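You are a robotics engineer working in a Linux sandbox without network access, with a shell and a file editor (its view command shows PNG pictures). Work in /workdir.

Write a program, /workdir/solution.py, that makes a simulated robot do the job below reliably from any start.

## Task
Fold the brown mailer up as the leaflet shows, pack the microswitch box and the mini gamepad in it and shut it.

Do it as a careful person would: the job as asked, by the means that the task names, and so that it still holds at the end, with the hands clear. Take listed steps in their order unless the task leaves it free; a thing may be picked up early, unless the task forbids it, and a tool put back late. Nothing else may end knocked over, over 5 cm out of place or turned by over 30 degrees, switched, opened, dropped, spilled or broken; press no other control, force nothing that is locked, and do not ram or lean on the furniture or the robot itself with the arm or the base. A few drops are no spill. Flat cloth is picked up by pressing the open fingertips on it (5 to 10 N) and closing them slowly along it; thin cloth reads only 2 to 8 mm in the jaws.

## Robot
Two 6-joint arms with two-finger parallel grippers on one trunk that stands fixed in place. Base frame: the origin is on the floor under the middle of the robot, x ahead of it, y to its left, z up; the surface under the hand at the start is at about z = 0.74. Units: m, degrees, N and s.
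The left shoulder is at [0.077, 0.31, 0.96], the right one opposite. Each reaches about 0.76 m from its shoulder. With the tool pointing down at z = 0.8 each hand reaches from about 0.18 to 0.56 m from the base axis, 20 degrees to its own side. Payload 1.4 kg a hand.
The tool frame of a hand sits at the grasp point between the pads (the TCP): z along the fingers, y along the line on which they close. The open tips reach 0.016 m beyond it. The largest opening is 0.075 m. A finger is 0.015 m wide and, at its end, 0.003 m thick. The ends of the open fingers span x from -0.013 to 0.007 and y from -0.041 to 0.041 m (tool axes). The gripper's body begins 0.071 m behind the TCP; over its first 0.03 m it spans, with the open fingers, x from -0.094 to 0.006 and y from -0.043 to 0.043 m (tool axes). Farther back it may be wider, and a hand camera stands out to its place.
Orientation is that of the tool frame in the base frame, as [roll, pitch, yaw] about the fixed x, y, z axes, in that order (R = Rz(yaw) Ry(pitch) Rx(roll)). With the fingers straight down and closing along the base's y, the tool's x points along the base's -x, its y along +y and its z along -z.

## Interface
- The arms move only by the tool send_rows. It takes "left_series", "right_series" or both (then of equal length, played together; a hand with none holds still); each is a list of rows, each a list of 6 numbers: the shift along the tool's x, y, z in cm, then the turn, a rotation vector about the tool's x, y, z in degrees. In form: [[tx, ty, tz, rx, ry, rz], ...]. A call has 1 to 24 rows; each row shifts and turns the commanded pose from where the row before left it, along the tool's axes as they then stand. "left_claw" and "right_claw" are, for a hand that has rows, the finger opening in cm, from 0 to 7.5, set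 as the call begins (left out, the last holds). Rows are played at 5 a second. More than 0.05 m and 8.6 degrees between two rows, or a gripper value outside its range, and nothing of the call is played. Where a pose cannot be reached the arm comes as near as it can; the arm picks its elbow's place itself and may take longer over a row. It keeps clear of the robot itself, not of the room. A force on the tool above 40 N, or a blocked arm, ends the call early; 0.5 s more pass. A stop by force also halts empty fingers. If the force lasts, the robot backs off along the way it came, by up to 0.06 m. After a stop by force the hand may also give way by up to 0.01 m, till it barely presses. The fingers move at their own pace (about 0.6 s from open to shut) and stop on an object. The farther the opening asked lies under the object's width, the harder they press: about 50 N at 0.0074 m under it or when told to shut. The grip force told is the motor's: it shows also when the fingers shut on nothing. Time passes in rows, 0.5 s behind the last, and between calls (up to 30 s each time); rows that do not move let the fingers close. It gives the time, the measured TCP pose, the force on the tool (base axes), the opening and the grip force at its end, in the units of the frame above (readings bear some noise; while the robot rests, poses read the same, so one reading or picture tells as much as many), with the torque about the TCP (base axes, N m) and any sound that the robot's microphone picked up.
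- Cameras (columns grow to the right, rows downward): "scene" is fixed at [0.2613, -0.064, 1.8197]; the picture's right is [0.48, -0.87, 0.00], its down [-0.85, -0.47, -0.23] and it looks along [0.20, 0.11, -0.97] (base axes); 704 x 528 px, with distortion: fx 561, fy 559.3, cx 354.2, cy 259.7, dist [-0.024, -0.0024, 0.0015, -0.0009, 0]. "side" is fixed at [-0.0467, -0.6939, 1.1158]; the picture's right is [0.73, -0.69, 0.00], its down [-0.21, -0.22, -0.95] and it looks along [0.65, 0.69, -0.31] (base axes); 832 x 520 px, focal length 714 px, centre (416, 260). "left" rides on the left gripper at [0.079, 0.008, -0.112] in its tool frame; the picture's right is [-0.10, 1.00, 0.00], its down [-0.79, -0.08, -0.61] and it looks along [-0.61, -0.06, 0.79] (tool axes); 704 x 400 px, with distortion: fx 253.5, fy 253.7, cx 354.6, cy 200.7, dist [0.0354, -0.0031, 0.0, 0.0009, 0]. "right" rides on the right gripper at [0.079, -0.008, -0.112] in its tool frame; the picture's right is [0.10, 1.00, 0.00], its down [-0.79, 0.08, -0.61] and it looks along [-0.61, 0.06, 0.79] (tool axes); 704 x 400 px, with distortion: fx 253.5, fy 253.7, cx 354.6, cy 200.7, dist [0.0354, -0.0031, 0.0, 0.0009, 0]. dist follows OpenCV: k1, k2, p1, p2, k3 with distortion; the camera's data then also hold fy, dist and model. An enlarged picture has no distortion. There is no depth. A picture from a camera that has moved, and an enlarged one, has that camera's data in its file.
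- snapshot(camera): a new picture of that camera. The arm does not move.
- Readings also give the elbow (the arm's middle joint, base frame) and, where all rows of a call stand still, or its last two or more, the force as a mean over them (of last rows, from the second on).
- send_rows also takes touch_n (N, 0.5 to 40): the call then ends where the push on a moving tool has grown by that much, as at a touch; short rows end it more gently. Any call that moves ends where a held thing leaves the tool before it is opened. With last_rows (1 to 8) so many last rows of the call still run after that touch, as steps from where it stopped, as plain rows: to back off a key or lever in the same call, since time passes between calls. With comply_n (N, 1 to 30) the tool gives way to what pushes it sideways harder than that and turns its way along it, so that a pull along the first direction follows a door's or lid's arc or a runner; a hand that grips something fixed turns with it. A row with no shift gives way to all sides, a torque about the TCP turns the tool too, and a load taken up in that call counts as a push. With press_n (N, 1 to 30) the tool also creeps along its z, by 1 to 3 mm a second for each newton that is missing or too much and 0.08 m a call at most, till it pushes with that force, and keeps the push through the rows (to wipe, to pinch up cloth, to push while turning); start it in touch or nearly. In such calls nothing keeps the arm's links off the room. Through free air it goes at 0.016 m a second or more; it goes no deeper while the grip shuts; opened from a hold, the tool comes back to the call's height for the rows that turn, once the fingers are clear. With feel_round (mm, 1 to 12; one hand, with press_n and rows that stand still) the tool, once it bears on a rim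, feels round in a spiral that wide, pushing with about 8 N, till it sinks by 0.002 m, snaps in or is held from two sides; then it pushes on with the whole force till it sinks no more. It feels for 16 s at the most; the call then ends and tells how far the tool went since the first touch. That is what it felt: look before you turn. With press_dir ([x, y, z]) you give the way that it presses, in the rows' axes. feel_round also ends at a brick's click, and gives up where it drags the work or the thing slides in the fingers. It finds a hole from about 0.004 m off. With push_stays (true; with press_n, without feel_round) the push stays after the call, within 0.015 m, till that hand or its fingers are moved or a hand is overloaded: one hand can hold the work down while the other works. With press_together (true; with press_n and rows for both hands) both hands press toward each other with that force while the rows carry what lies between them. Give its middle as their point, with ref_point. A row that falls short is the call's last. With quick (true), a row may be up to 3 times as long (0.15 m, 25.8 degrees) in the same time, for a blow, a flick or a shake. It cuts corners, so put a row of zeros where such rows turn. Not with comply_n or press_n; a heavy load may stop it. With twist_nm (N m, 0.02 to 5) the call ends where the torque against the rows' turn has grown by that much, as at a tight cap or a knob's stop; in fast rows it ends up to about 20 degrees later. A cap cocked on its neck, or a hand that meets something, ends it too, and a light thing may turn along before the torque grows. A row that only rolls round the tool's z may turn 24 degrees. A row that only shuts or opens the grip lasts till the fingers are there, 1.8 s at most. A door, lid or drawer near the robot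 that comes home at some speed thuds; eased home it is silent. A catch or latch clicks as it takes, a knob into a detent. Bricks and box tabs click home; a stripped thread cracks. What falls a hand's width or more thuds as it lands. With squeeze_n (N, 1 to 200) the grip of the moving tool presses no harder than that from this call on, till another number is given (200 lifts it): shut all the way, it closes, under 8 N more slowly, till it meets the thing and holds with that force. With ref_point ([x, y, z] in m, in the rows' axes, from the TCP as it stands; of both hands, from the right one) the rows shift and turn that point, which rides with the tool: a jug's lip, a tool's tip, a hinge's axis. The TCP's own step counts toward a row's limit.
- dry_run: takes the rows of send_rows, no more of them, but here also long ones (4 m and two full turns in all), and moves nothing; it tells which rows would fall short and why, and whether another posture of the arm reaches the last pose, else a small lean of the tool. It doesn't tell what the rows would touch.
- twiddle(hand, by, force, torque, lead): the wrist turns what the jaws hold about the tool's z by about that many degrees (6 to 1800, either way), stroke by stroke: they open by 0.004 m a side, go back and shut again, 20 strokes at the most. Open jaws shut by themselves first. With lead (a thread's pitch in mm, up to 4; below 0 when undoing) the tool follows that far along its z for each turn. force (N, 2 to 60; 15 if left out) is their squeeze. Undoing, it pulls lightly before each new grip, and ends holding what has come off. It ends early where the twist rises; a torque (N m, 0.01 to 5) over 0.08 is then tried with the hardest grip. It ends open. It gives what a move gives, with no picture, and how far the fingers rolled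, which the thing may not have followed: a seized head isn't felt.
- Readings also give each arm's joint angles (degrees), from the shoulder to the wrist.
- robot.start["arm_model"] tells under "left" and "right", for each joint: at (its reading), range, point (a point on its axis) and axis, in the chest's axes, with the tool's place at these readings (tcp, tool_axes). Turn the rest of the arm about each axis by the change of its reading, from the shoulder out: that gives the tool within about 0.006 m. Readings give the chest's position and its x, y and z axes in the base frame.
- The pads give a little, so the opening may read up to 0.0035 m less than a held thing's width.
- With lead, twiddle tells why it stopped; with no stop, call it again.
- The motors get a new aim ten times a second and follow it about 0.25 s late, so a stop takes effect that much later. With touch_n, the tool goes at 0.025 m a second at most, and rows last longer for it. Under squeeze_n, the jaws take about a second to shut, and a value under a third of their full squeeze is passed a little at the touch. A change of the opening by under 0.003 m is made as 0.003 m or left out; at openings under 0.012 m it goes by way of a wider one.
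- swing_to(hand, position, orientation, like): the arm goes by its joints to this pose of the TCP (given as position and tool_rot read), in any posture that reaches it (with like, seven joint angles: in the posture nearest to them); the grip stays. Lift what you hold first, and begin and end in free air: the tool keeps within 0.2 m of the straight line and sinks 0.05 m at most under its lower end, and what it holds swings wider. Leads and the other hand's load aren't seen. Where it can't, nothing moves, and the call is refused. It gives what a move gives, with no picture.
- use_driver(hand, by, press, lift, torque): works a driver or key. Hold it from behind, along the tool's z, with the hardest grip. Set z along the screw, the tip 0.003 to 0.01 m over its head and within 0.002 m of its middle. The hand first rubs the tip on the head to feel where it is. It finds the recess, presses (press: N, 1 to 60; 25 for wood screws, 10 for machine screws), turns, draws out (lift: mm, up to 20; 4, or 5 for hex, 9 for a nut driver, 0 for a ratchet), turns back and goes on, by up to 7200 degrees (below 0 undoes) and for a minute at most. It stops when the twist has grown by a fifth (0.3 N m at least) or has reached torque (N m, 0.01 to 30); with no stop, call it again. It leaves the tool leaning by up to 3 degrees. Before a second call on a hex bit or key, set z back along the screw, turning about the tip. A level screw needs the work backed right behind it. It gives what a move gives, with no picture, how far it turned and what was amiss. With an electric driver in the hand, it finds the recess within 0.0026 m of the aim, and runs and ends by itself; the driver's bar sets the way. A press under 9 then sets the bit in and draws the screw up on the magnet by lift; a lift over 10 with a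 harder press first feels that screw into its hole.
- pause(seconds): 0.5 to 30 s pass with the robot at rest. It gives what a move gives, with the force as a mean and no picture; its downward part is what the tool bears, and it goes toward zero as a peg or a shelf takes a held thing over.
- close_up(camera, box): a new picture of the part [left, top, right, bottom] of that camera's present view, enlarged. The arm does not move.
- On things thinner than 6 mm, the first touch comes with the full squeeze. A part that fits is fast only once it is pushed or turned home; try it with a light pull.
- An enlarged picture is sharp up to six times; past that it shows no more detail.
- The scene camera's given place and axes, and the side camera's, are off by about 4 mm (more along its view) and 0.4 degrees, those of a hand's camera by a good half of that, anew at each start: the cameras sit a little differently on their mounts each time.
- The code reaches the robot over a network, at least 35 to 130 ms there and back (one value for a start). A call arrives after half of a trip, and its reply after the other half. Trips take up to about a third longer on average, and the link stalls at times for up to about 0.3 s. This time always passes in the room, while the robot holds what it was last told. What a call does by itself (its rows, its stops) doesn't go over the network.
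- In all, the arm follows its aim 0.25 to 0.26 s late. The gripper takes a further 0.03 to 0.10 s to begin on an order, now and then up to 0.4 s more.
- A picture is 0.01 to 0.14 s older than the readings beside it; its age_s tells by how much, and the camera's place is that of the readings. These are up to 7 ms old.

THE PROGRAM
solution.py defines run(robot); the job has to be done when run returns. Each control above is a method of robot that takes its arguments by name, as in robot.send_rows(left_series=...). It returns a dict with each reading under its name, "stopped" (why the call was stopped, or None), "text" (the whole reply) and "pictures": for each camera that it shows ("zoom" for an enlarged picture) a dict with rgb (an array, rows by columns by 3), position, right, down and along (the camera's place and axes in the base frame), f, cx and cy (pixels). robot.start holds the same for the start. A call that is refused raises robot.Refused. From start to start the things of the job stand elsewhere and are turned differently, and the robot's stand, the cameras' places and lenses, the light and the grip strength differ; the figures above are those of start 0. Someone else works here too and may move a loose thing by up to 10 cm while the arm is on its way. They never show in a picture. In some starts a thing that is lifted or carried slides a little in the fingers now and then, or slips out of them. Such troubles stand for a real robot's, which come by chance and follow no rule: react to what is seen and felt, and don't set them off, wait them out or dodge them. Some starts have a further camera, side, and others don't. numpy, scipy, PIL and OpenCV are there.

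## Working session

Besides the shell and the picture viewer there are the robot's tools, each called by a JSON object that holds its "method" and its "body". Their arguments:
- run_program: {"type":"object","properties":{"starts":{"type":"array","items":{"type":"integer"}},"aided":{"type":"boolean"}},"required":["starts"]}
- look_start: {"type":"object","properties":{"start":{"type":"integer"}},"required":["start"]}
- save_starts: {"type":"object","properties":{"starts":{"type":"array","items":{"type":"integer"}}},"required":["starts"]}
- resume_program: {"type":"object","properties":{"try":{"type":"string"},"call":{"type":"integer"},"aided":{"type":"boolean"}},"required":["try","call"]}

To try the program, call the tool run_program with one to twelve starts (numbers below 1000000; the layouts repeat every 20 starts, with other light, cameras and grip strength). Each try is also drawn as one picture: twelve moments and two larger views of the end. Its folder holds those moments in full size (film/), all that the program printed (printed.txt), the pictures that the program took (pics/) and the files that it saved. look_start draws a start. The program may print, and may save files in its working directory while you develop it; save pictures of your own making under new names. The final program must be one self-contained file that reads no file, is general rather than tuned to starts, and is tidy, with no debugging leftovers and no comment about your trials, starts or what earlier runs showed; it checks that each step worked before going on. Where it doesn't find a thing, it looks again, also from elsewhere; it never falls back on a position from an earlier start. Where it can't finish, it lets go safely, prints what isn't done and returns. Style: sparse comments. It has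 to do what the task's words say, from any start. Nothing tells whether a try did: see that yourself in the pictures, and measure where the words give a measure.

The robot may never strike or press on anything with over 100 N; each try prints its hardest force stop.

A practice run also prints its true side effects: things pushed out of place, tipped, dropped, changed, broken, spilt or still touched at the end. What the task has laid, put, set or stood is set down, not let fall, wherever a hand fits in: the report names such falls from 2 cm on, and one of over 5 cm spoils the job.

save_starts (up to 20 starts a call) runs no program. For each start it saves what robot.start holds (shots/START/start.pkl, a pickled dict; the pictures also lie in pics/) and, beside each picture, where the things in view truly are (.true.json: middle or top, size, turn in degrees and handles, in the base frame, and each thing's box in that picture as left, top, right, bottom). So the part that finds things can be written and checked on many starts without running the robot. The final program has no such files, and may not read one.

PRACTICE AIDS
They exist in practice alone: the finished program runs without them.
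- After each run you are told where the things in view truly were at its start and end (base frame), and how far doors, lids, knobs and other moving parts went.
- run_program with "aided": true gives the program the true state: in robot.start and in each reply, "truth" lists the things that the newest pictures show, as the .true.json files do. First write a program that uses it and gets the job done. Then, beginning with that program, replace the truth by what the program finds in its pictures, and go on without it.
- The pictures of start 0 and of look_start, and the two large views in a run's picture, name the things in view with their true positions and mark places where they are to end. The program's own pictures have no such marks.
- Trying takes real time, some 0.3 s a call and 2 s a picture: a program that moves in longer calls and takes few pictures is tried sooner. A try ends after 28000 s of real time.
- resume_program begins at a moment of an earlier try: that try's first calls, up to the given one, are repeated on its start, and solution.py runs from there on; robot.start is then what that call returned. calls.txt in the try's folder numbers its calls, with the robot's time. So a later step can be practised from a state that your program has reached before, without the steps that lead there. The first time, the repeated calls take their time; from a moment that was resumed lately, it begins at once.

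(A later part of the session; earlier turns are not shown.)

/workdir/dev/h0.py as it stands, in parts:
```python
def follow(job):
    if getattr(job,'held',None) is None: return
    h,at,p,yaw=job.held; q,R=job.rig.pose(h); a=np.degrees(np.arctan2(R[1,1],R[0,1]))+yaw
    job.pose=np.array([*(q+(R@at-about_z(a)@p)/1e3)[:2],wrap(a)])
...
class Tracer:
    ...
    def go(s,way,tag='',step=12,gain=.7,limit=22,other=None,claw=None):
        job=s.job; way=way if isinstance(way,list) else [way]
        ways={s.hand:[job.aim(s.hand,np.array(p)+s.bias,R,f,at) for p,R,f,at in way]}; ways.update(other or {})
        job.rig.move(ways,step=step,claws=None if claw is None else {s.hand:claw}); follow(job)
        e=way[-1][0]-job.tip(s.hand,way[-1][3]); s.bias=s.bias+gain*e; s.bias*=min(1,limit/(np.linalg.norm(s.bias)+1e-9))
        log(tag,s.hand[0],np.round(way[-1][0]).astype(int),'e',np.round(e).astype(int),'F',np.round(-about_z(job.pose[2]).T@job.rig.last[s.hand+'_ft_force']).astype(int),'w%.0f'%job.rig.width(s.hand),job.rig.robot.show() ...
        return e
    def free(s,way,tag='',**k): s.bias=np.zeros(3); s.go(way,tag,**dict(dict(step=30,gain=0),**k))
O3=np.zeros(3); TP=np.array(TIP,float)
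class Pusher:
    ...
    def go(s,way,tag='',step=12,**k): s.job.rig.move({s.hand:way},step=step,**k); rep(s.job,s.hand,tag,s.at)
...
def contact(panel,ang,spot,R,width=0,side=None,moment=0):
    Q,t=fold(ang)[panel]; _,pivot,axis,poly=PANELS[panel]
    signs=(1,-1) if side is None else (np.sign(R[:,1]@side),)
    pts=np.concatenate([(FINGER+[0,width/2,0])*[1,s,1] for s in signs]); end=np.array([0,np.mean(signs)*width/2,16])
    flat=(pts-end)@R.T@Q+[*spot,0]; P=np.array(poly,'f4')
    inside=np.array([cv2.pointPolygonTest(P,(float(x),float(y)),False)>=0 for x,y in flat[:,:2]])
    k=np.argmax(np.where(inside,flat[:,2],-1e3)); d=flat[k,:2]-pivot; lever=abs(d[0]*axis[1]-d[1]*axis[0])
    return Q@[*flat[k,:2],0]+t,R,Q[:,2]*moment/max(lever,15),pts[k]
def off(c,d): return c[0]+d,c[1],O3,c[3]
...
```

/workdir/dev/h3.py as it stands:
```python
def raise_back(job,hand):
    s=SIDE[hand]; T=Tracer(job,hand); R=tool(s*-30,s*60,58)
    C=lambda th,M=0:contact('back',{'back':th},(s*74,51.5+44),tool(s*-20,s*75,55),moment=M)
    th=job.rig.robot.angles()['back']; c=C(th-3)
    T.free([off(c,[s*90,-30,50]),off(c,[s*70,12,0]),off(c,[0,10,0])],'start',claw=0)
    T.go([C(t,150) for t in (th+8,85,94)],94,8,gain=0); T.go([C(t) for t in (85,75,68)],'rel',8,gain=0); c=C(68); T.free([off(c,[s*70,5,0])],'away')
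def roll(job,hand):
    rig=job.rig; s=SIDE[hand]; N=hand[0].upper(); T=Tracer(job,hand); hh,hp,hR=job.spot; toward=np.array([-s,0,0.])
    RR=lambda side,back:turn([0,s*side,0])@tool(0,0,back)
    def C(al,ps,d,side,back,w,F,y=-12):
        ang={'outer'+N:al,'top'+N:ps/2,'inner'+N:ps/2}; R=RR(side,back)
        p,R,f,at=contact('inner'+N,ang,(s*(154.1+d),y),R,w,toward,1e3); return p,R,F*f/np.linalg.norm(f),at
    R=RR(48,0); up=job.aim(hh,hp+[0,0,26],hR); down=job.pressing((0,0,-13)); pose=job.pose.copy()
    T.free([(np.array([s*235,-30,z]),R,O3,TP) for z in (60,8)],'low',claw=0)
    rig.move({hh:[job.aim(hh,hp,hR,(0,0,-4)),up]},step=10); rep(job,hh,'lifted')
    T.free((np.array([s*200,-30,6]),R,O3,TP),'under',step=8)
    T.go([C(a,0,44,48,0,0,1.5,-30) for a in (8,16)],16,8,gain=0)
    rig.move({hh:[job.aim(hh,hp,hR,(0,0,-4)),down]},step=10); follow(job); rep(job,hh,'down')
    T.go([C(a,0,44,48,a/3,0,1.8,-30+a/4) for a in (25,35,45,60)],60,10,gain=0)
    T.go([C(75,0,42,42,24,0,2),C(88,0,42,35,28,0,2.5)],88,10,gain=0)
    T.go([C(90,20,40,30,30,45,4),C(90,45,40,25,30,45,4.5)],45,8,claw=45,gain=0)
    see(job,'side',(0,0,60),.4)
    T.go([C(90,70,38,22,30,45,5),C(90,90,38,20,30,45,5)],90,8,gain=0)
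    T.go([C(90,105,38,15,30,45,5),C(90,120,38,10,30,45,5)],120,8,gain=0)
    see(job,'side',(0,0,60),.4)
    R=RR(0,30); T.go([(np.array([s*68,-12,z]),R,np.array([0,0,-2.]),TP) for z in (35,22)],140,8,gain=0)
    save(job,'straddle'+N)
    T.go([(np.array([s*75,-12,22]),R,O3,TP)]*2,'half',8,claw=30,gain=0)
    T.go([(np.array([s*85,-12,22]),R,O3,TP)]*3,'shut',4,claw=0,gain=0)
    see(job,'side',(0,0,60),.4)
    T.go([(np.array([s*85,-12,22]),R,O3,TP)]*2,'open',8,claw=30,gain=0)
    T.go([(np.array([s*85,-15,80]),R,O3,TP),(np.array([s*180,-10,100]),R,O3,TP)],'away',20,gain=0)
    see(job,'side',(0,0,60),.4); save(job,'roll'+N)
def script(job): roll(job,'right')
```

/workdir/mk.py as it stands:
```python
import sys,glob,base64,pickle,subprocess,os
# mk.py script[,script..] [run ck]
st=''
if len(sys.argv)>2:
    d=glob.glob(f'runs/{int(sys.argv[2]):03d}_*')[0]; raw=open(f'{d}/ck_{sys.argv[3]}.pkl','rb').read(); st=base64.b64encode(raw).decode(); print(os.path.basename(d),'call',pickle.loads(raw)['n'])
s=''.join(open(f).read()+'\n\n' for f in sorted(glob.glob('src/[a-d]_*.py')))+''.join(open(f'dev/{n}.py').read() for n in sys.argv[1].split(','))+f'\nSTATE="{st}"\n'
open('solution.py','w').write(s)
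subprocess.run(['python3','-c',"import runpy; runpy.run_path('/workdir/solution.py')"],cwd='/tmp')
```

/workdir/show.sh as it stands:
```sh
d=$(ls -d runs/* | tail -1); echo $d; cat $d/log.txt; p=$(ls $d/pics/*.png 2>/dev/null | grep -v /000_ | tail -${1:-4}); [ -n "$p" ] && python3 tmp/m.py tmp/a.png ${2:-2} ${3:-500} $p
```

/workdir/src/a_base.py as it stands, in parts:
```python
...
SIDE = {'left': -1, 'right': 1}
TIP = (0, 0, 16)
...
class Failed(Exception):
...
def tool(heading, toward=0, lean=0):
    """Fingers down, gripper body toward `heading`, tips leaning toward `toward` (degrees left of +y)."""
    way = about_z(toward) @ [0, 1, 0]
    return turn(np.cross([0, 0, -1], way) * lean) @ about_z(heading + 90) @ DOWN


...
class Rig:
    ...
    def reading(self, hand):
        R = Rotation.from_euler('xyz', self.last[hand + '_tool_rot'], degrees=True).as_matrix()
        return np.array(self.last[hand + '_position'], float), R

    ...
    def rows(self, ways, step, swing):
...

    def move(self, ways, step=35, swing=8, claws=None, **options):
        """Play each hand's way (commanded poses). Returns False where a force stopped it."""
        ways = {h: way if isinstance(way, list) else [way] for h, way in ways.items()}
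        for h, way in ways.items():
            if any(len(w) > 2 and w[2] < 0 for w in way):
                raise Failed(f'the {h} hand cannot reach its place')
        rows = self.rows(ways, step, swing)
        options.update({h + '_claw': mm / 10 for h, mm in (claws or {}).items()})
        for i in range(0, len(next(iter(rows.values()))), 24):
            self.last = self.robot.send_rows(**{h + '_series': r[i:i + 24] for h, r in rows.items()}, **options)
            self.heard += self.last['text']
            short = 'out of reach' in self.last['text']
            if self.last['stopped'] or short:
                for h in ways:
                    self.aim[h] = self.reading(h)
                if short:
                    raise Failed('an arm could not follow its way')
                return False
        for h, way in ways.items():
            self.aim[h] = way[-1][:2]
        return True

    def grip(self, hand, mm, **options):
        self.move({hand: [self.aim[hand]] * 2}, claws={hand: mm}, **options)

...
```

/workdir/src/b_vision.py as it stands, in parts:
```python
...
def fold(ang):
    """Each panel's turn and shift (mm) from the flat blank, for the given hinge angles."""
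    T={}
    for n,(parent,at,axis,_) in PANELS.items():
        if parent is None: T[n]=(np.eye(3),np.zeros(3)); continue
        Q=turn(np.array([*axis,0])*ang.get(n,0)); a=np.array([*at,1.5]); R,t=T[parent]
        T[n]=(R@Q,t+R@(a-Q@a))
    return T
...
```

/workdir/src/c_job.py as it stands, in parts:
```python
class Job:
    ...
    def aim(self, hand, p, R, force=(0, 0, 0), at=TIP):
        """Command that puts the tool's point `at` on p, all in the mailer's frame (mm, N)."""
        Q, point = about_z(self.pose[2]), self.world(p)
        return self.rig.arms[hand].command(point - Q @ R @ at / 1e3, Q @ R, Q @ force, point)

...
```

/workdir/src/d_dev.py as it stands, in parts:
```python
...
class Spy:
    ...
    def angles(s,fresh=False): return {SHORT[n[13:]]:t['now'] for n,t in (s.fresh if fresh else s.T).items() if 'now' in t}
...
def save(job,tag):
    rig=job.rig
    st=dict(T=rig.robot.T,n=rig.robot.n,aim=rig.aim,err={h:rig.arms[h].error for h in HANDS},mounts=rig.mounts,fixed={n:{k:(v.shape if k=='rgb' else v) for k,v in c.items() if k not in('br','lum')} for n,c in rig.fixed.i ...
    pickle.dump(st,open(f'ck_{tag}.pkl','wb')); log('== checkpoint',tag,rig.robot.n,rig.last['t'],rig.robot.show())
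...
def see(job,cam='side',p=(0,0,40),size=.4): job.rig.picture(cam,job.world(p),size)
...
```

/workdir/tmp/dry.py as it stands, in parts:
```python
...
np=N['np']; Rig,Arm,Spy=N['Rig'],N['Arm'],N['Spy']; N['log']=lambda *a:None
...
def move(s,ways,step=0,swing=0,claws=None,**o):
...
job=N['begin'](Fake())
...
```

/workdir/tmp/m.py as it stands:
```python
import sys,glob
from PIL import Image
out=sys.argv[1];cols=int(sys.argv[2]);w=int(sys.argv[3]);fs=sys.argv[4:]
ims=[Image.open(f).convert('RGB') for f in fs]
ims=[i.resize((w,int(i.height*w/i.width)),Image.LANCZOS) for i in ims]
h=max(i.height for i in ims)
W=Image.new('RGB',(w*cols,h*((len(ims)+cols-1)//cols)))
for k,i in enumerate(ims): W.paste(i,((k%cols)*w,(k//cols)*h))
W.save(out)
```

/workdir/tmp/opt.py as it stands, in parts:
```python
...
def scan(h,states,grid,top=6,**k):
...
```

{"method": "resume_program", "body": {"try": "041_start7", "call": 80, "aided": true}}

```text
start 7: the program ran to its end; ended at 228 s after 19 calls; force stops 0; side effects: mailer front is still touched; picture: runs/042_start7/film.png
truly, at the start (base frame, m): brown mailer middle [0.412, -0.028, 0.741], turned -83.0 degrees; microswitch box middle [0.514, -0.332, 0.748], turned -22.0 degrees; brown mailer inside top [0.416, -0.027, 0.743], turned -83.0 degrees; mini gamepad middle [0.439, 0.347, 0.748], turned -146.0 degrees; brown mailer right front ear middle [0.347, -0.145, 0.741], turned to -0.0 degrees (shut 90.0, open 0.0); brown mailer front wall middle [0.332, -0.038, 0.741], turned to 0.0 degrees (shut 90.0, open 0.0); brown mailer right outer wall middle [0.428, -0.145, 0.741], turned to -0.0 degrees (shut 90.0, open 0.0); brown mailer right wall top middle [0.432, -0.177, 0.741], turned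 to -0.0 degrees (shut 90.0, open 0.0); brown mailer right inner wall middle [0.436, -0.209, 0.741], turned to -0.0 degrees (shut 90.0, open 0.0); brown mailer left front ear middle [0.32, 0.069, 0.741], turned to -0.0 degrees (shut 90.0, open 0.0); brown mailer right back ear middle [0.505, -0.124, 0.741], turned to 0.0 degrees (shut 90.0, open 0.0); brown mailer back wall middle [0.493, -0.017, 0.741], turned to -0.0 degrees (shut 90.0, open 0.0); brown mailer left outer wall middle [0.397, 0.089, 0.741], turned to -0.0 degrees (shut 90.0, open 0.0); brown mailer left wall top middle [0.393, 0.122, 0.741], turned to -0.0 degrees (shut 90.0, open 0.0); brown mailer left back ear middle [0.477, 0.089, 0.741], turned to 0.0 degrees (shut 90.0, open 0.0); brown mailer right lid wing middle [0.584, -0.105, 0.741], turned to 0.0 degrees (shut 90.0, open 0.0)
truly, at the end (base frame, m): brown mailer middle [0.378, 0.008, 0.743], turned -89.0 degrees; microswitch box middle [0.514, -0.332, 0.748], turned -22.0 degrees; brown mailer inside top [0.382, 0.008, 0.744], turned -89.0 degrees; mini gamepad middle [0.439, 0.347, 0.748], turned -146.0 degrees; brown mailer right inner wall middle [0.381, -0.144, 0.811], turned to 0.8 degrees (shut 90.0, open 0.0); brown mailer front wall middle [0.325, 0.008, 0.772], turned to 85.2 degrees (shut 90.0, open 0.0); brown mailer left front ear middle [0.323, 0.115, 0.772], turned to 0.0 degrees (shut 90.0, open 0.0); brown mailer right wall top middle [0.381, -0.125, 0.786], turned to 9.5 degrees (shut 90.0, open 0.0); brown mailer left outer wall middle [0.377, 0.126, 0.743], turned to 0.6 degrees (shut 90.0, open 0.0); brown mailer right outer wall middle [0.38, -0.102, 0.763], turned to 43.5 degrees (shut 90.0, open 0.0); brown mailer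 right front ear middle [0.348, -0.08, 0.773], turned to 82.7 degrees (shut 90.0, open 0.0); brown mailer left wall top middle [0.376, 0.159, 0.744], turned to 0.1 degrees (shut 90.0, open 0.0); brown mailer right back ear middle [0.423, -0.081, 0.776], turned to 77.7 degrees (shut 90.0, open 0.0); brown mailer back wall middle [0.442, 0.009, 0.769], turned to 65.5 degrees (shut 90.0, open 0.0); brown mailer left back ear middle [0.44, 0.117, 0.768], turned to 0.0 degrees (shut 90.0, open 0.0); brown mailer right lid wing middle [0.478, -0.089, 0.84], turned to 0.1 degrees (shut 90.0, open 0.0)
truly, parts that move: brown mailer right front ear turns from 90 (shut) to 0 (open) degrees: -0 at the start, -0 to 156.1 on the way, 82.7 at the end; brown mailer front wall turns from 90 (shut) to 0 (open) degrees: 0 at the start, -0.7 to 89.3 on the way, 85.2 at the end; brown mailer right outer wall turns from 90 (shut) to 0 (open) degrees: -0 at the start, -0.5 to 90.5 on the way, 43.5 at the end; brown mailer right wall top turns from 90 (shut) to 0 (open) degrees: -0 at the start, -0 to 23 on the way, 9.5 at the end; brown mailer right inner wall turns from 90 (shut) to 0 (open) degrees: -0 at the start, -6.2 to 14.1 on the way, 0.8 at the end; brown mailer left front ear turns from 90 (shut) to 0 (open) degrees: -0 at the start, -0 to -0 on the way, 0 at the end; brown mailer right back ear turns from 90 (shut) to 0 (open) degrees: 0 at the start, -0.1 to 145.2 on the way, 77.7 at the end; brown mailer back wall turns from 90 (shut) to 0 (open) degrees: -0 at the start, -0 to 83.7 on the way, 65.5 at the end
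```

```bash
cd /workdir; sh show.sh 4 2 600
```

```text
runs/042_start7
low r [235 -30   8] e [ 0 -1 -2] F [ 2  2 -3] w0 back=65 fearR=83 front=89 | 0.355 0.005 -92
lifted l [-36. -48.  55.] F [-1. -4. -1.] w2 back=65 bearR=78 fearR=83 front=75 | 0.357 0.001 -92 tilt 15
under r [200 -30   6] e [-3  5  2] F [-2 -1  2] w0 back=65 bearR=78 fearR=83 front=75 outerR=1 | 0.357 0.003 -92 tilt 14
16 r [209  -7  35] e [-5  1  1] F [-3  0  2] w0 back=65 bearR=78 fearR=83 front=75 innerR=3 outerR=5 topR=4 | 0.359 0.005 -91 tilt 14
down l [-36. -51.  30.] F [  0.  -1. -12.] w2 back=65 bearR=78 fearR=83 front=89 innerR=5 outerR=9 topR=6 | 0.360 0.006 -91
60 r [144 -21  95] e [ 2  4 -1] F [-3 -6  3] w0 back=65 bearR=78 fearR=86 front=89 innerR=8 outerR=54 topR=8 | 0.360 0.006 -91
88 r [ 93 -17 108] e [ 6  2 -3] F [-2  1  5] w0 back=65 bearR=87 fearR=89 front=89 innerR=6 outerR=85 topR=7 | 0.360 0.006 -91
45 r [ 58 -17  97] e [1 7 4] F [-3  3 -2] w45 back=65 bearR=85 fearR=88 front=89 innerR=2 outerR=80 topR=2 | 0.360 0.006 -91
90 r [ 44 -17  67] e [-23  21  22] F [ 1 -2 -1] w45 back=65 bearR=78 fearR=87 front=89 innerR=2 outerR=65 topR=2 | 0.360 0.006 -91
120 r [ 47 -17  45] e [-31  18  13] F [-3  5 -8] w46 back=65 bearR=78 fearR=87 front=89 innerR=6 outerR=62 topR=6 | 0.360 0.006 -91
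140 r [ 68 -12  22] e [-32  15 -10] F [ -7   8 -17] w46 back=65 bearR=78 fearR=86 front=88 innerR=14 outerR=61 topR=18 | 0.361 0.006 -91
== checkpoint straddleR 93 219.5 back=65 bearR=78 fearR=86 front=88 innerR=14 outerR=61 topR=18 | 0.361 0.006 -91
   >> stopped in row 3 (right hand): the held thing left the tool; the commanded pose is now the measured one
half r [ 75 -12  22] e [-20  16 -18] F [1 0 0] w29 back=66 bearR=80 fearR=87 front=88 innerR=4 outerR=70 topR=18 | 0.363 0.003 -91 tilt 1
shut r [ 85 -12  22] e [ -1  17 -19] F [ -2   8 -21] w5 back=66 bearR=90 fearR=90 front=87 innerR=-6 outerR=90 topR=3 | 0.372 0.009 -90
open r [ 85 -12  22] e [-13  13 -14] F [ -5   9 -17] w28 back=66 bearR=78 fearR=86 front=86 innerR=1 outerR=67 topR=23 | 0.381 0.012 -88 tilt 1
away r [180 -10 100] e [ 6 -4  9] F [ 1 -5  0] w30 back=66 bearR=78 fearR=83 front=85 outerR=44 topR=10 | 0.378 0.008 -89 tilt 1
== checkpoint rollR 99 228.0 back=66 bearR=78 fearR=83 front=85 outerR=44 topR=10 | 0.378 0.008 -89 tilt 1
== checkpoint end 99 228.0 back=66 bearR=78 fearR=83 front=85 outerR=44 topR=10 | 0.378 0.008 -89 tilt 1
```

View /workdir/tmp/a.png

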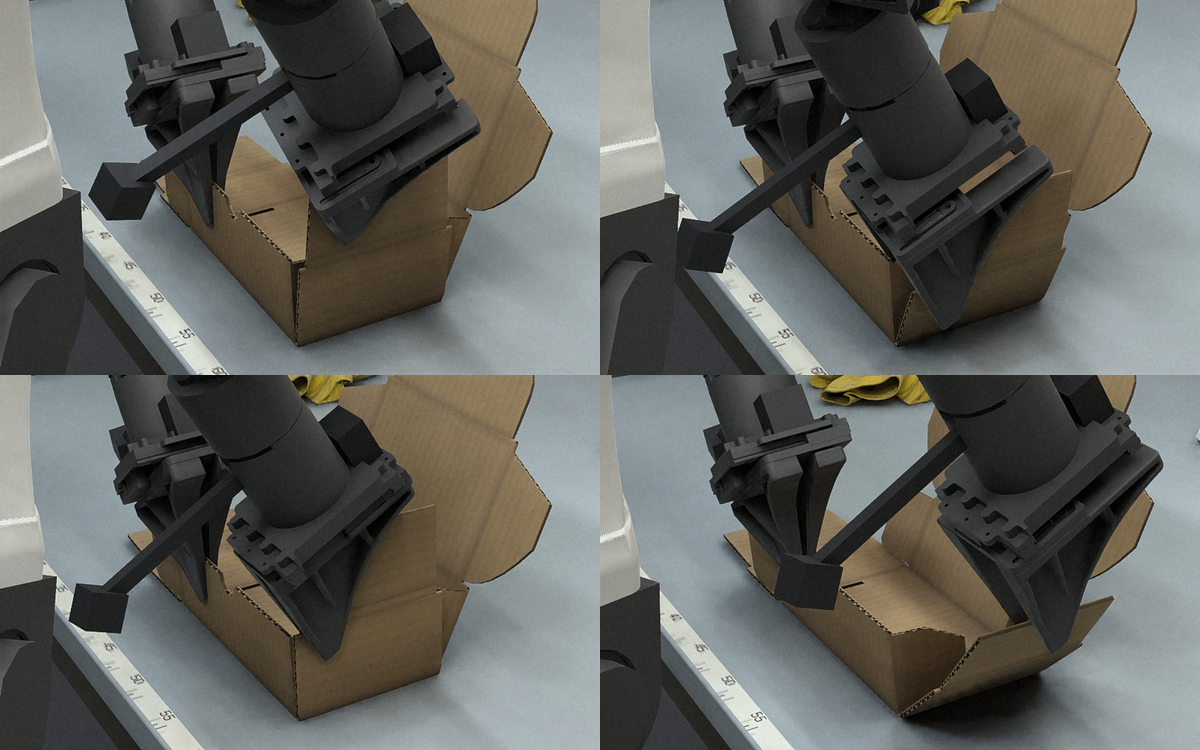

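```bash
cd /workdir; python3 - <<'E'
s=open('dev/h3.py').read()
a=s.index("    T.go([C(75,0,42"); b=s.index("    see(job,'side',(0,0,60),.4)")
s=s[:a]+"""    T.go([C(68,0,28,42,24,0,2),C(72,0,15,35,28,0,2)],72,10,gain=0); rig.grip(hand,45)
    T.go([C(88,8,30,33,30,45,3),C(90,25,34,30,30,45,4),C(90,45,36,25,30,45,4)],45,8,gain=0)
"""+s[b:]
open('dev/h3.py','w').write(s)
E
python3 mk.py h0,h2,h3 41 fearR;  python3 tmp/dry.py back=65
```

```text
041_start7 call 80
dry ok
```

{"method": "resume_program", "body": {"try": "041_start7", "call": 80, "aided": true}}

```text
start 7: the program ran to its end; ended at 227 s after 20 calls; force stops 0; side effects: mailer front is still touched; picture: runs/043_start7/film.png
truly, at the start (base frame, m): brown mailer middle [0.412, -0.028, 0.741], turned -83.0 degrees; microswitch box middle [0.514, -0.332, 0.748], turned -22.0 degrees; brown mailer inside top [0.416, -0.027, 0.743], turned -83.0 degrees; mini gamepad middle [0.439, 0.347, 0.748], turned -146.0 degrees; brown mailer right front ear middle [0.347, -0.145, 0.741], turned to -0.0 degrees (shut 90.0, open 0.0); brown mailer front wall middle [0.332, -0.038, 0.741], turned to 0.0 degrees (shut 90.0, open 0.0); brown mailer right outer wall middle [0.428, -0.145, 0.741], turned to -0.0 degrees (shut 90.0, open 0.0); brown mailer right wall top middle [0.432, -0.177, 0.741], turned to -0.0 degrees (shut 90.0, open 0.0); brown mailer right inner wall middle [0.436, -0.209, 0.741], turned to -0.0 degrees (shut 90.0, open 0.0); brown mailer left front ear middle [0.32, 0.069, 0.741], turned to -0.0 degrees (shut 90.0, open 0.0); brown mailer right back ear middle [0.505, -0.124, 0.741], turned to 0.0 degrees (shut 90.0, open 0.0); brown mailer back wall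 middle [0.493, -0.017, 0.741], turned to -0.0 degrees (shut 90.0, open 0.0); brown mailer left outer wall middle [0.397, 0.089, 0.741], turned to -0.0 degrees (shut 90.0, open 0.0); brown mailer left wall top middle [0.393, 0.122, 0.741], turned to -0.0 degrees (shut 90.0, open 0.0); brown mailer left back ear middle [0.477, 0.089, 0.741], turned to 0.0 degrees (shut 90.0, open 0.0); brown mailer right lid wing middle [0.584, -0.105, 0.741], turned to 0.0 degrees (shut 90.0, open 0.0)
truly, at the end (base frame, m): brown mailer middle [0.36, 0.006, 0.741], turned -91.0 degrees; microswitch box middle [0.514, -0.332, 0.748], turned -22.0 degrees; brown mailer inside top [0.364, 0.006, 0.743], turned -91.0 degrees; mini gamepad middle [0.439, 0.347, 0.748], turned -146.0 degrees; brown mailer front wall middle [0.308, 0.007, 0.771], turned to 88.8 degrees (shut 90.0, open 0.0); brown mailer left front ear middle [0.311, 0.114, 0.77], turned to 0.0 degrees (shut 90.0, open 0.0); brown mailer right wall top middle [0.357, -0.12, 0.791], turned to 33.5 degrees (shut 90.0, open 0.0); brown mailer right inner wall middle [0.358, -0.096, 0.809], turned to 63.5 degrees (shut 90.0, open 0.0); brown mailer left outer wall middle [0.363, 0.124, 0.742], turned to 0.4 degrees (shut 90.0, open 0.0); brown mailer right outer wall middle [0.358, -0.101, 0.764], turned to 50.7 degrees (shut 90.0, open 0.0); brown mailer left wall top middle [0.364, 0.156, 0.742], turned to 0.0 degrees (shut 90.0, open 0.0); brown mailer right front ear middle [0.329, -0.08, 0.77], turned to 85.3 degrees (shut 90.0, open 0.0); brown mailer back wall middle [0.424, 0.004, 0.768], turned to 65.3 degrees (shut 90.0, open 0.0); brown mailer left back ear middle [0.426, 0.112, 0.767], turned to 0.0 degrees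 (shut 90.0, open 0.0); brown mailer right back ear middle [0.401, -0.085, 0.776], turned to 77.8 degrees (shut 90.0, open 0.0); brown mailer right lid wing middle [0.455, -0.095, 0.841], turned to 0.1 degrees (shut 90.0, open 0.0)
truly, parts that move: brown mailer right front ear turns from 90 (shut) to 0 (open) degrees: -0 at the start, -0 to 90.1 on the way, 85.3 at the end; brown mailer front wall turns from 90 (shut) to 0 (open) degrees: 0 at the start, 0 to 89.2 on the way, 88.8 at the end; brown mailer right outer wall turns from 90 (shut) to 0 (open) degrees: -0 at the start, -0 to 90.5 on the way, 50.7 at the end; brown mailer right wall top turns from 90 (shut) to 0 (open) degrees: -0 at the start, -0 to 64.8 on the way, 33.5 at the end; brown mailer right inner wall turns from 90 (shut) to 0 (open) degrees: -0 at the start, -0 to 121.2 on the way, 63.5 at the end; brown mailer left front ear turns from 90 (shut) to 0 (open) degrees: -0 at the start, -0 to -0 on the way, 0 at the end; brown mailer right back ear turns from 90 (shut) to 0 (open) degrees: 0 at the start, 0 to 93.4 on the way, 77.8 at the end; brown mailer back wall turns from 90 (shut) to 0 (open) degrees: -0 at the start, -0 to 65.4 on the way, 65.3 at the end
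```

```bash
cd /workdir; sh show.sh 4 2 600
```

```text
runs/043_start7
low r [235 -30   8] e [ 0 -1 -2] F [ 2  2 -3] w0 back=65 fearR=83 front=89 | 0.355 0.005 -92
lifted l [-36. -48.  55.] F [-1. -4. -1.] w2 back=65 bearR=78 fearR=83 front=75 | 0.357 0.001 -92 tilt 15
under r [200 -30   6] e [-3  5  2] F [-2  0  2] w0 back=65 bearR=78 fearR=83 front=75 outerR=1 | 0.357 0.003 -92 tilt 14
16 r [209  -7  35] e [-5  1  1] F [-4 -1  4] w0 back=65 bearR=78 fearR=83 front=75 innerR=3 outerR=5 topR=3 | 0.359 0.004 -92 tilt 14
down l [-36. -51.  29.] F [ -1.  -2. -11.] w2 back=65 bearR=78 fearR=83 front=89 innerR=5 outerR=8 topR=6 | 0.360 0.006 -91
60 r [144 -21  95] e [ 2  4 -1] F [-1 -1  3] w0 back=65 bearR=78 fearR=86 front=89 innerR=7 outerR=54 topR=8 | 0.360 0.006 -91
72 r [127 -39 117] e [ 3 -2 -3] F [-2 -2  0] w0 back=65 bearR=80 fearR=88 front=89 innerR=4 outerR=71 topR=5 | 0.360 0.006 -91
45 r [ 61 -17  94] e [-3  3  3] F [-1 -4  2] w45 back=65 bearR=90 fearR=90 front=89 innerR=13 outerR=90 topR=29 | 0.360 0.006 -91
90 r [ 44 -17  67] e [-6  3  5] F [-1  0 -5] w45 back=65 bearR=93 fearR=90 front=89 innerR=35 outerR=90 topR=62 | 0.360 0.006 -91
120 r [ 47 -17  45] e [-12   2   5] F [-2  0 -5] w45 back=65 bearR=91 fearR=89 front=89 innerR=77 outerR=89 topR=65 | 0.360 0.006 -91
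140 r [ 68 -12  22] e [1 3 0] F [ 0  0 -3] w45 back=65 bearR=88 fearR=89 front=89 innerR=78 outerR=87 topR=63 | 0.360 0.006 -91
== checkpoint straddleR 94 220.2 back=65 bearR=88 fearR=89 front=89 innerR=78 outerR=87 topR=63 | 0.360 0.006 -91
half r [ 75 -12  22] e [0 2 1] F [ 1 -1 -1] w29 back=65 bearR=89 fearR=89 front=89 innerR=98 outerR=89 topR=59 | 0.360 0.006 -91
shut r [ 85 -12  22] e [0 1 1] F [ 3 -1  0] w8 back=65 bearR=90 fearR=90 front=89 innerR=121 outerR=90 topR=58 | 0.360 0.006 -91
open r [ 85 -12  22] e [10  0 -1] F [3 0 2] w30 back=65 bearR=89 fearR=89 front=89 innerR=111 outerR=89 topR=43 | 0.360 0.006 -91
away r [180 -10 100] e [0 0 1] F [ 5 -3  0] w30 back=65 bearR=78 fearR=85 front=89 innerR=64 outerR=51 topR=34 | 0.360 0.006 -91
== checkpoint rollR 100 226.9 back=65 bearR=78 fearR=85 front=89 innerR=64 outerR=51 topR=34 | 0.360 0.006 -91
== checkpoint end 100 226.9 back=65 bearR=78 fearR=85 front=89 innerR=64 outerR=51 topR=34 | 0.360 0.006 -91
```

View /workdir/tmp/a.png

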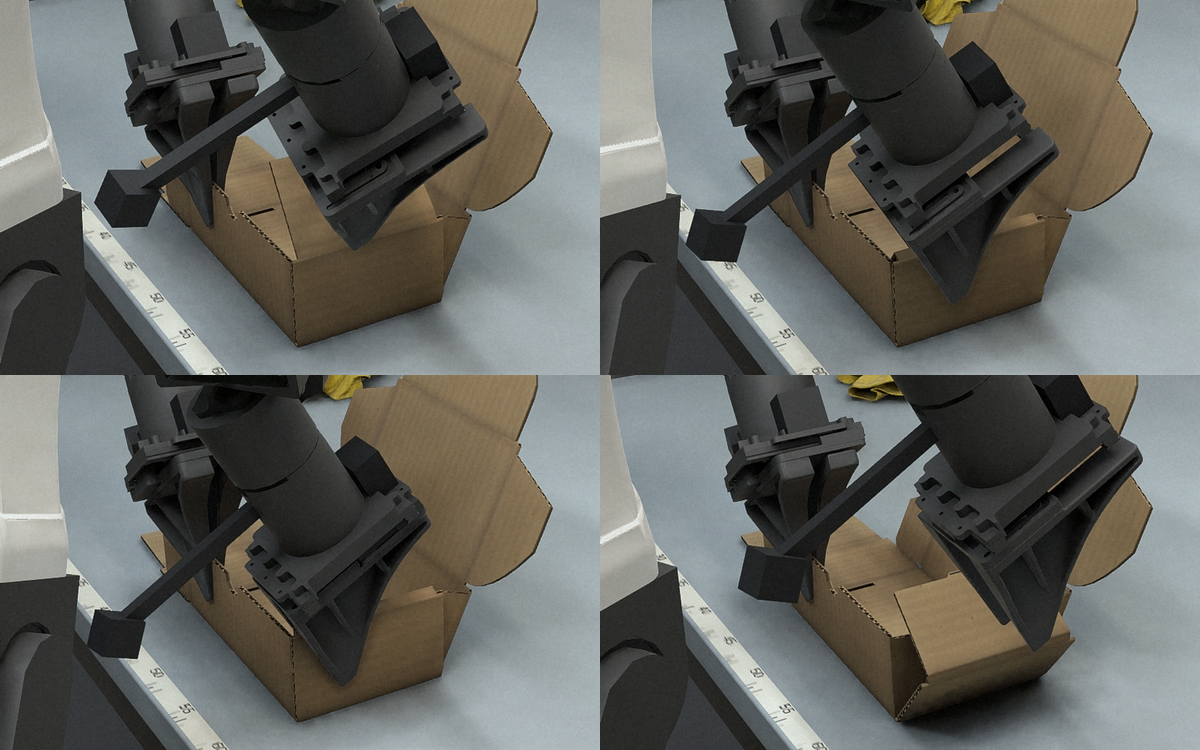

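```bash
cd /workdir
python3 - <<'E'
s=open('dev/h3.py').read()
a=s.index("    T.go([(np.array([s*85,-12,22]),R,O3,TP)]*3,'shut'"); b=s.index("    T.go([(np.array([s*85,-12,22]),R,O3,TP)]*2,'open'")
s=s[:a]+"""    T.go([(np.array([s*85,-12,22]),R,O3,TP)]*3,'shut',4,claw=10,gain=0)
    for w,f in ((10,15),(8,15),(7,22)):
        T.go([(np.array([s*85,-12,22]),R,O3,TP)]*2,'sq',8,claw=w,gain=0)
        T.go([(np.array([s*85,-12,19]),R,np.array([0,0,-f]),TP)],'push%d %.0f'%(w,rig.last[hand+'_finger_force']),8,gain=0)
    see(job,'side',(0,0,60),.4)
    T.go([(np.array([s*85,-12,22]),R,O3,TP)],'ease',12,gain=0)
"""+s[b:]
s=s.replace("def script(job): roll","def script(job): raise_back(job,'right'); save(job,'raised'); roll")
s=s.replace("    see(job,'side',(0,0,60),.4)\n    T.go([C(90,70","    T.go([C(90,70").replace("    see(job,'side',(0,0,60),.4)\n    R=RR(0,30)","    R=RR(0,30)")
open('dev/h3.py','w').write(s)
E
python3 mk.py h0,h2,h3 41 fearR;  python3 tmp/dry.py back=65
```

```text
041_start7 call 80
588/571/508 right cam chest 4
588/572/508 right cam chest -3
588/572/207 right cam chest -9
588/573/508 right cam chest -10
588/574/508 right cam chest -9
588/575/508 right cam chest -9
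588/576/508 right cam chest -8
588/578/508 right cam chest -8
588/579/508 right cam chest -8
588/581/508 right cam chest -8
588/582/508 right cam chest -8
588/584/508 right cam chest -8
588/585/508 right cam chest -8
588/586/508 right cam chest -10
dry ok
```

{"method": "resume_program", "body": {"try": "041_start7", "call": 80, "aided": true}}

```text
start 7: the program ran to its end; ended at 239 s after 22 calls; force stops 0; side effects: mailer front is still touched; mailer right side is still touched; mailer right inner is still touched; picture: runs/044_start7/film.png
truly, at the start (base frame, m): brown mailer middle [0.412, -0.028, 0.741], turned -83.0 degrees; microswitch box middle [0.514, -0.332, 0.748], turned -22.0 degrees; brown mailer inside top [0.416, -0.027, 0.743], turned -83.0 degrees; mini gamepad middle [0.439, 0.347, 0.748], turned -146.0 degrees; brown mailer right front ear middle [0.347, -0.145, 0.741], turned to -0.0 degrees (shut 90.0, open 0.0); brown mailer front wall middle [0.332, -0.038, 0.741], turned to 0.0 degrees (shut 90.0, open 0.0); brown mailer right outer wall middle [0.428, -0.145, 0.741], turned to -0.0 degrees (shut 90.0, open 0.0); brown mailer right wall top middle [0.432, -0.177, 0.741], turned to -0.0 degrees (shut 90.0, open 0.0); brown mailer right inner wall middle [0.436, -0.209, 0.741], turned to -0.0 degrees (shut 90.0, open 0.0); brown mailer left front ear middle [0.32, 0.069, 0.741], turned to -0.0 degrees (shut 90.0, open 0.0); brown mailer right back ear middle [0.505, -0.124, 0.741], turned to 0.0 degrees (shut 90.0, open 0.0); brown mailer back wall middle [0.493, -0.017, 0.741], turned to -0.0 degrees (shut 90.0, open 0.0); brown mailer left outer wall middle [0.397, 0.089, 0.741], turned to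 -0.0 degrees (shut 90.0, open 0.0); brown mailer left wall top middle [0.393, 0.122, 0.741], turned to -0.0 degrees (shut 90.0, open 0.0); brown mailer left back ear middle [0.477, 0.089, 0.741], turned to 0.0 degrees (shut 90.0, open 0.0); brown mailer right lid wing middle [0.584, -0.105, 0.741], turned to 0.0 degrees (shut 90.0, open 0.0)
truly, at the end (base frame, m): brown mailer middle [0.362, 0.006, 0.742], turned -91.0 degrees; microswitch box middle [0.514, -0.332, 0.748], turned -22.0 degrees; brown mailer inside top [0.366, 0.006, 0.743], turned -91.0 degrees; mini gamepad middle [0.439, 0.347, 0.748], turned -146.0 degrees; brown mailer right front ear middle [0.331, -0.078, 0.77], turned to 89.9 degrees (shut 90.0, open 0.0); brown mailer right inner wall middle [0.36, -0.075, 0.776], turned to 122.8 degrees (shut 90.0, open 0.0); brown mailer right outer wall middle [0.36, -0.082, 0.771], turned to 90.5 degrees (shut 90.0, open 0.0); brown mailer right wall top middle [0.36, -0.079, 0.803], turned to 54.9 degrees (shut 90.0, open 0.0); brown mailer front wall middle [0.309, 0.007, 0.771], turned to 88.7 degrees (shut 90.0, open 0.0); brown mailer left front ear middle [0.311, 0.115, 0.77], turned to 0.0 degrees (shut 90.0, open 0.0); brown mailer right back ear middle [0.397, -0.079, 0.774], turned to 90.0 degrees (shut 90.0, open 0.0); brown mailer left outer wall middle [0.364, 0.124, 0.742], turned to 0.5 degrees (shut 90.0, open 0.0); brown mailer back wall middle [0.421, 0.005, 0.77], turned to 75.1 degrees (shut 90.0, open 0.0); brown mailer left wall top middle [0.364, 0.157, 0.742], turned to 0.0 degrees (shut 90.0, open 0.0); brown mailer left back ear middle [0.422, 0.113, 0.769], turned to 0.0 degrees (shut 90.0, open 0.0); brown mailer right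 lid wing middle [0.441, -0.094, 0.847], turned to -1.4 degrees (shut 90.0, open 0.0)
truly, parts that move: brown mailer right front ear turns from 90 (shut) to 0 (open) degrees: -0 at the start, -0 to 90.1 on the way, 89.9 at the end; brown mailer front wall turns from 90 (shut) to 0 (open) degrees: 0 at the start, 0 to 91.7 on the way, 88.7 at the end; brown mailer right outer wall turns from 90 (shut) to 0 (open) degrees: -0 at the start, -0 to 90.5 on the way, 90.5 at the end; brown mailer right wall top turns from 90 (shut) to 0 (open) degrees: -0 at the start, -0 to 64.7 on the way, 54.9 at the end; brown mailer right inner wall turns from 90 (shut) to 0 (open) degrees: -0 at the start, -0 to 123.4 on the way, 122.8 at the end; brown mailer left front ear turns from 90 (shut) to 0 (open) degrees: -0 at the start, -0 to -0 on the way, 0 at the end; brown mailer right back ear turns from 90 (shut) to 0 (open) degrees: 0 at the start, 0 to 95.8 on the way, 90 at the end; brown mailer back wall turns from 90 (shut) to 0 (open) degrees: -0 at the start, -0 to 88.1 on the way, 75.1 at the end
```

```bash
cd /workdir; sh show.sh 2 2 600
```

```text
runs/044_start7
start r [85 89 49] e [-4  0 -2] F [-2 -3  1] w0 back=65 bearR=78 fearR=83 front=89 | 0.355 0.005 -92
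94 r [84 50 50] e [-3 -3  5] F [ 0 -5  2] w0 back=88 bearR=78 fearR=83 front=92 lid=-4 wingR=-14 | 0.354 0.004 -92 tilt 2
rel r [85 74 53] e [-3  0  0] F [-1 -5  2] w0 back=73 bearR=78 fearR=83 front=89 lid=-2 wingR=-2 | 0.355 0.005 -92
away r [155  79  53] e [ 0  1 -1] F [ 1 -2  1] w0 back=73 bearR=78 fearR=83 front=89 wingR=-2 | 0.355 0.005 -92
== checkpoint raised 84 205.1 back=73 bearR=78 fearR=83 front=89 wingR=-2 | 0.355 0.005 -92
low r [235 -30   8] e [ 0  1 -3] F [ 2  5 -4] w0 back=73 fearR=83 front=89 | 0.355 0.005 -92
lifted l [-36. -48.  54.] F [-1. -1. -0.] w2 back=73 fearR=83 front=75 | 0.357 0.002 -92 tilt 14
under r [200 -30   6] e [-4  6  2] F [-3 -2  1] w0 back=73 bearR=78 fearR=83 front=75 outerR=1 | 0.357 0.003 -92 tilt 14
16 r [209  -7  35] e [-6  3  1] F [-4 -1 -1] w0 back=73 bearR=78 fearR=83 front=76 innerR=2 outerR=5 topR=3 | 0.359 0.005 -91 tilt 14
down l [-36. -51.  29.] F [  4.   1. -11.] w2 back=73 bearR=78 fearR=83 front=89 innerR=5 outerR=8 topR=5 | 0.360 0.007 -91
60 r [144 -21  95] e [ 3  4 -2] F [-1 -2  3] w0 back=73 bearR=78 fearR=86 front=89 innerR=7 outerR=54 topR=8 wingR=-1 | 0.360 0.007 -91
72 r [127 -39 117] e [ 2 -1 -3] F [-1 -4  0] w0 back=73 bearR=82 fearR=88 front=89 innerR=4 outerR=71 topR=5 wingR=-1 | 0.360 0.007 -91
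45 r [ 61 -17  94] e [-3  4  2] F [-7  4 -1] w45 back=73 bearR=91 fearR=90 front=89 innerR=13 outerR=90 topR=28 wingR=-1 | 0.360 0.007 -91
90 r [ 44 -17  67] e [-6  3  4] F [ 2 -1  0] w45 back=73 bearR=96 fearR=90 front=89 innerR=30 outerR=90 topR=65 wingR=-1 | 0.360 0.007 -91
120 r [ 47 -17  45] e [-12   2   3] F [-2  3 -5] w45 back=73 bearR=93 fearR=89 front=89 innerR=75 outerR=90 topR=62 wingR=-1 | 0.360 0.007 -91
140 r [ 68 -12  22] e [ 1  2 -2] F [ 0  0 -2] w45 back=73 bearR=89 fearR=89 front=89 innerR=81 outerR=88 topR=59 wingR=-1 | 0.360 0.007 -91
== checkpoint straddleR 96 229.3 back=73 bearR=89 fearR=89 front=89 innerR=81 outerR=88 topR=59 wingR=-1 | 0.360 0.007 -91
half r [ 75 -12  22] e [-2  1  0] F [0 0 0] w30 back=73 bearR=90 fearR=89 front=89 innerR=102 outerR=89 topR=53 wingR=-1 | 0.360 0.007 -91
   >> stopped in row 4 (right hand): the held thing left the tool; the commanded pose is now the measured one
shut r [ 85 -12  22] e [ 4  4 -1] F [1 3 0] w12 back=74 bearR=90 fearR=90 front=89 innerR=122 outerR=90 topR=52 wingR=-1 | 0.360 0.006 -91
sq r [ 85 -12  22] e [ 3  3 -1] F [ 2  0 -1] w11 back=74 bearR=90 fearR=90 front=89 innerR=123 outerR=90 topR=52 wingR=-1 | 0.361 0.006 -91
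   >> stopped in row 5 (right hand): the held thing left the tool; the commanded pose is now the measured one
push10 20 r [ 85 -12  19] e [ 4  4 -4] F [1 1 1] w11 back=74 bearR=90 fearR=90 front=89 innerR=123 outerR=90 topR=52 wingR=-1 | 0.361 0.006 -91
sq r [ 85 -12  22] e [2 4 0] F [-1  2 -2] w10 back=75 bearR=90 fearR=90 front=89 innerR=123 outerR=90 topR=54 wingR=-1 | 0.362 0.006 -91
   >> right hand out of reach, approached as far as the arm can: row 7 (row 7: the arm would meet the robot's body; short by 0.008 m and 1.0 degrees)
^^^^^^^^^^^^^^^^^^^^^^^^^^^^^^^^^^^^^^^^^^^^^^^
  File "solution.py", line 508, in go
    job.rig.move(ways,step=step,claws=None if claw is None else {s.hand:claw}); follow(job)
    ~~~~~~~~~~~~^^^^^^^^^^^^^^^^^^^^^^^^^^^^^^^^^^^^^^^^^^^^^^^^^^^^^^^^^^^^^^
  File "solution.py", line 200, in move
    raise Failed('an arm could not follow its way')
<run_path>.Failed: an arm could not follow its way

== checkpoint end 102 239.2 back=75 bearR=90 fearR=90 front=89 innerR=123 outerR=90 topR=55 wingR=-1 | 0.362 0.006 -91
```

View /workdir/tmp/a.png

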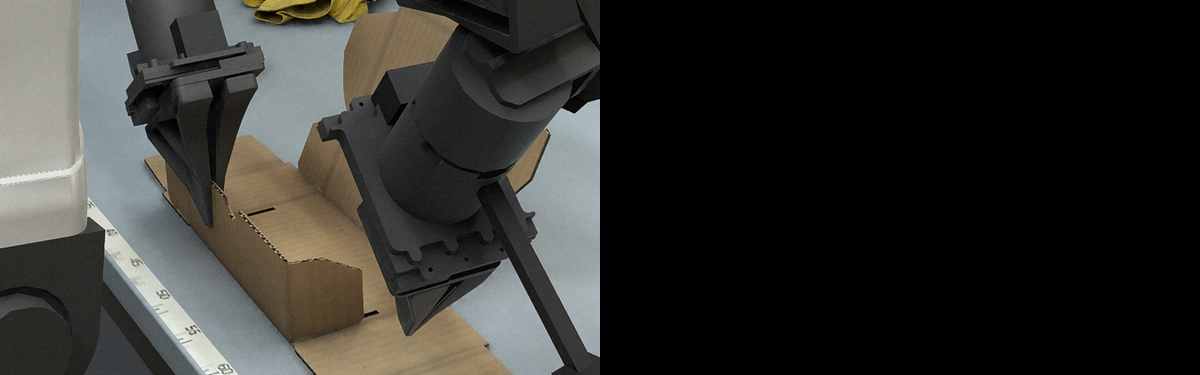

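```bash
cd /workdir; python3 - <<'E'
s=open('dev/h3.py').read()
b=s.index("def roll(")
s="""def raise_back(job,hand,top=96):
    s=SIDE[hand]; T=Tracer(job,hand); R=tool(s*70,s*60,25)
    C=lambda th,M=0:contact('tuck',{'back':th},(s*40,245),R,moment=M)
    th=job.rig.robot.angles()['back']; c=C(th-5)
    T.free([off(c,[s*70,-30,40]),off(c,[0,0,35]),c],'start',claw=0)
    T.go([C(t,20) for t in (th+8,85,top)],top,15,gain=0); job.rig.robot.pause(seconds=3); T.go([C(t) for t in (88,80,72)],'rel',6,gain=0); c=C(72); T.free([off(c,[0,0,35]),off(c,[s*130,-80,35])],'away')
def shift(job,d):
    h,p,R=job.spot; job.rig.move({h:[job.aim(h,p,R,(0,0,-4)),job.aim(h,p+d,R,(0,2,-4)),job.aim(h,p+d,R,(0,0,-13))]},step=10); follow(job)
"""+s[b:]
s=s.replace("def script(job): raise","def script(job): shift(job,[0,40,0]); raise")
open('dev/h3.py','w').write(s)
s=open('src/a_base.py').read()
a=s.index("        rows = self.rows(ways, step, swing)"); b=s.index("        for h, way in ways.items():\n            self.aim[h] = way[-1][:2]")
s=s[:a]+"""        rows = self.rows(ways, step, swing)
        options.update({h + '_claw': mm / 10 for h, mm in (claws or {}).items()})
        for i in range(0, len(next(iter(rows.values()))), 24):
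            self.last = self.robot.send_rows(**{h + '_series': r[i:i + 24] for h, r in rows.items()}, **options)
            self.heard += self.last['text']
            short = 'out of reach' in self.last['text']
            if self.last['stopped'] or short:
                for h in ways:
                    self.aim[h] = self.reading(h)
                if short:
                    raise Failed('an arm could not follow its way')
                if again and 'left the tool' in self.last['text']:
                    return self.move({h: way[-1] for h, way in ways.items()}, step, swing, again=again - 1)
                return False
"""+s[b:]
s=s.replace("claws=None, **options):","claws=None, again=0, **options):")
open('src/a_base.py','w').write(s)
s=open('dev/h0.py').read()
s=s.replace("job.rig.move(ways,step=step,","job.rig.move(ways,step=step,again=2,")
open('dev/h0.py','w').write(s)
E
python3 mk.py h0,h2,h3 41 fearR;  python3 tmp/dry.py back=65 x=.395
```

```text
041_start7 call 80
592/559/514/510 right point 0 margin -16
592/560/510 right point 0 margin -15
592/560/514/510 right point 0 margin -31
dry ok
```

```bash
cd /workdir; cat > tmp/t.py <<'E'
exec(open('/workdir/tmp/opt.py').read())
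L=('left',(-40,-51.5,28),tool(-90,-90,36),2,np.array(TIP,float))
def P(th,x,d,up=0): T=fold(dict(back=th))['tuck']; return T[0]@[x,d,-6]+T[1]+[0,0,up]
grid=list(product((0,45,90,130),(0,30,60,90),(20,35,50)))
scan('right',[(P(th,60,245,up),dict(back=th2,front=90,bearR=80,fearR=80)) for th,up,th2 in((60,30,65),(60,0,60),(96,0,96))],grid,other=L,pose=(.395,0,-90),top=8)
E
python3 tmp/t.py
```

```text
   (0, 60, 50) tuck:finger 0 lid:finger 33 wingR:finger 39 ik 54
   (0, 0, 35) tuck:finger 0 lid:finger 35 ik 40 wingR:finger 41
   (0, 0, 50) tuck:finger 0 lid:finger 32 wingR:finger 38 ik 57
   (0, 30, 35) tuck:finger 0 lid:finger 35 wingR:finger 41 ik 47
   (0, 30, 50) tuck:finger 0 lid:finger 31 wingR:finger 38 ik 53
   (0, 60, 35) tuck:finger 0 ik 33 lid:finger 36 wingR:finger 42
   (45, 0, 35) tuck:finger 0 arm 34 lid:finger 34 ik 38
   (45, 0, 50) tuck:finger 0 arm 26 lid:finger 30 wingR:finger 37
```

```bash
cd /workdir; sed -i 's/R=tool(s\*70,s\*60,25)/R=tool(0,s*70,45)/; s/(s\*40,245)/(s*50,243)/' dev/h3.py; python3 mk.py h0,h2,h3 41 fearR;  python3 tmp/dry.py back=65 x=.395
```

```text
041_start7 call 80
592/559/514/510 right point 1 margin -17
dry ok
```

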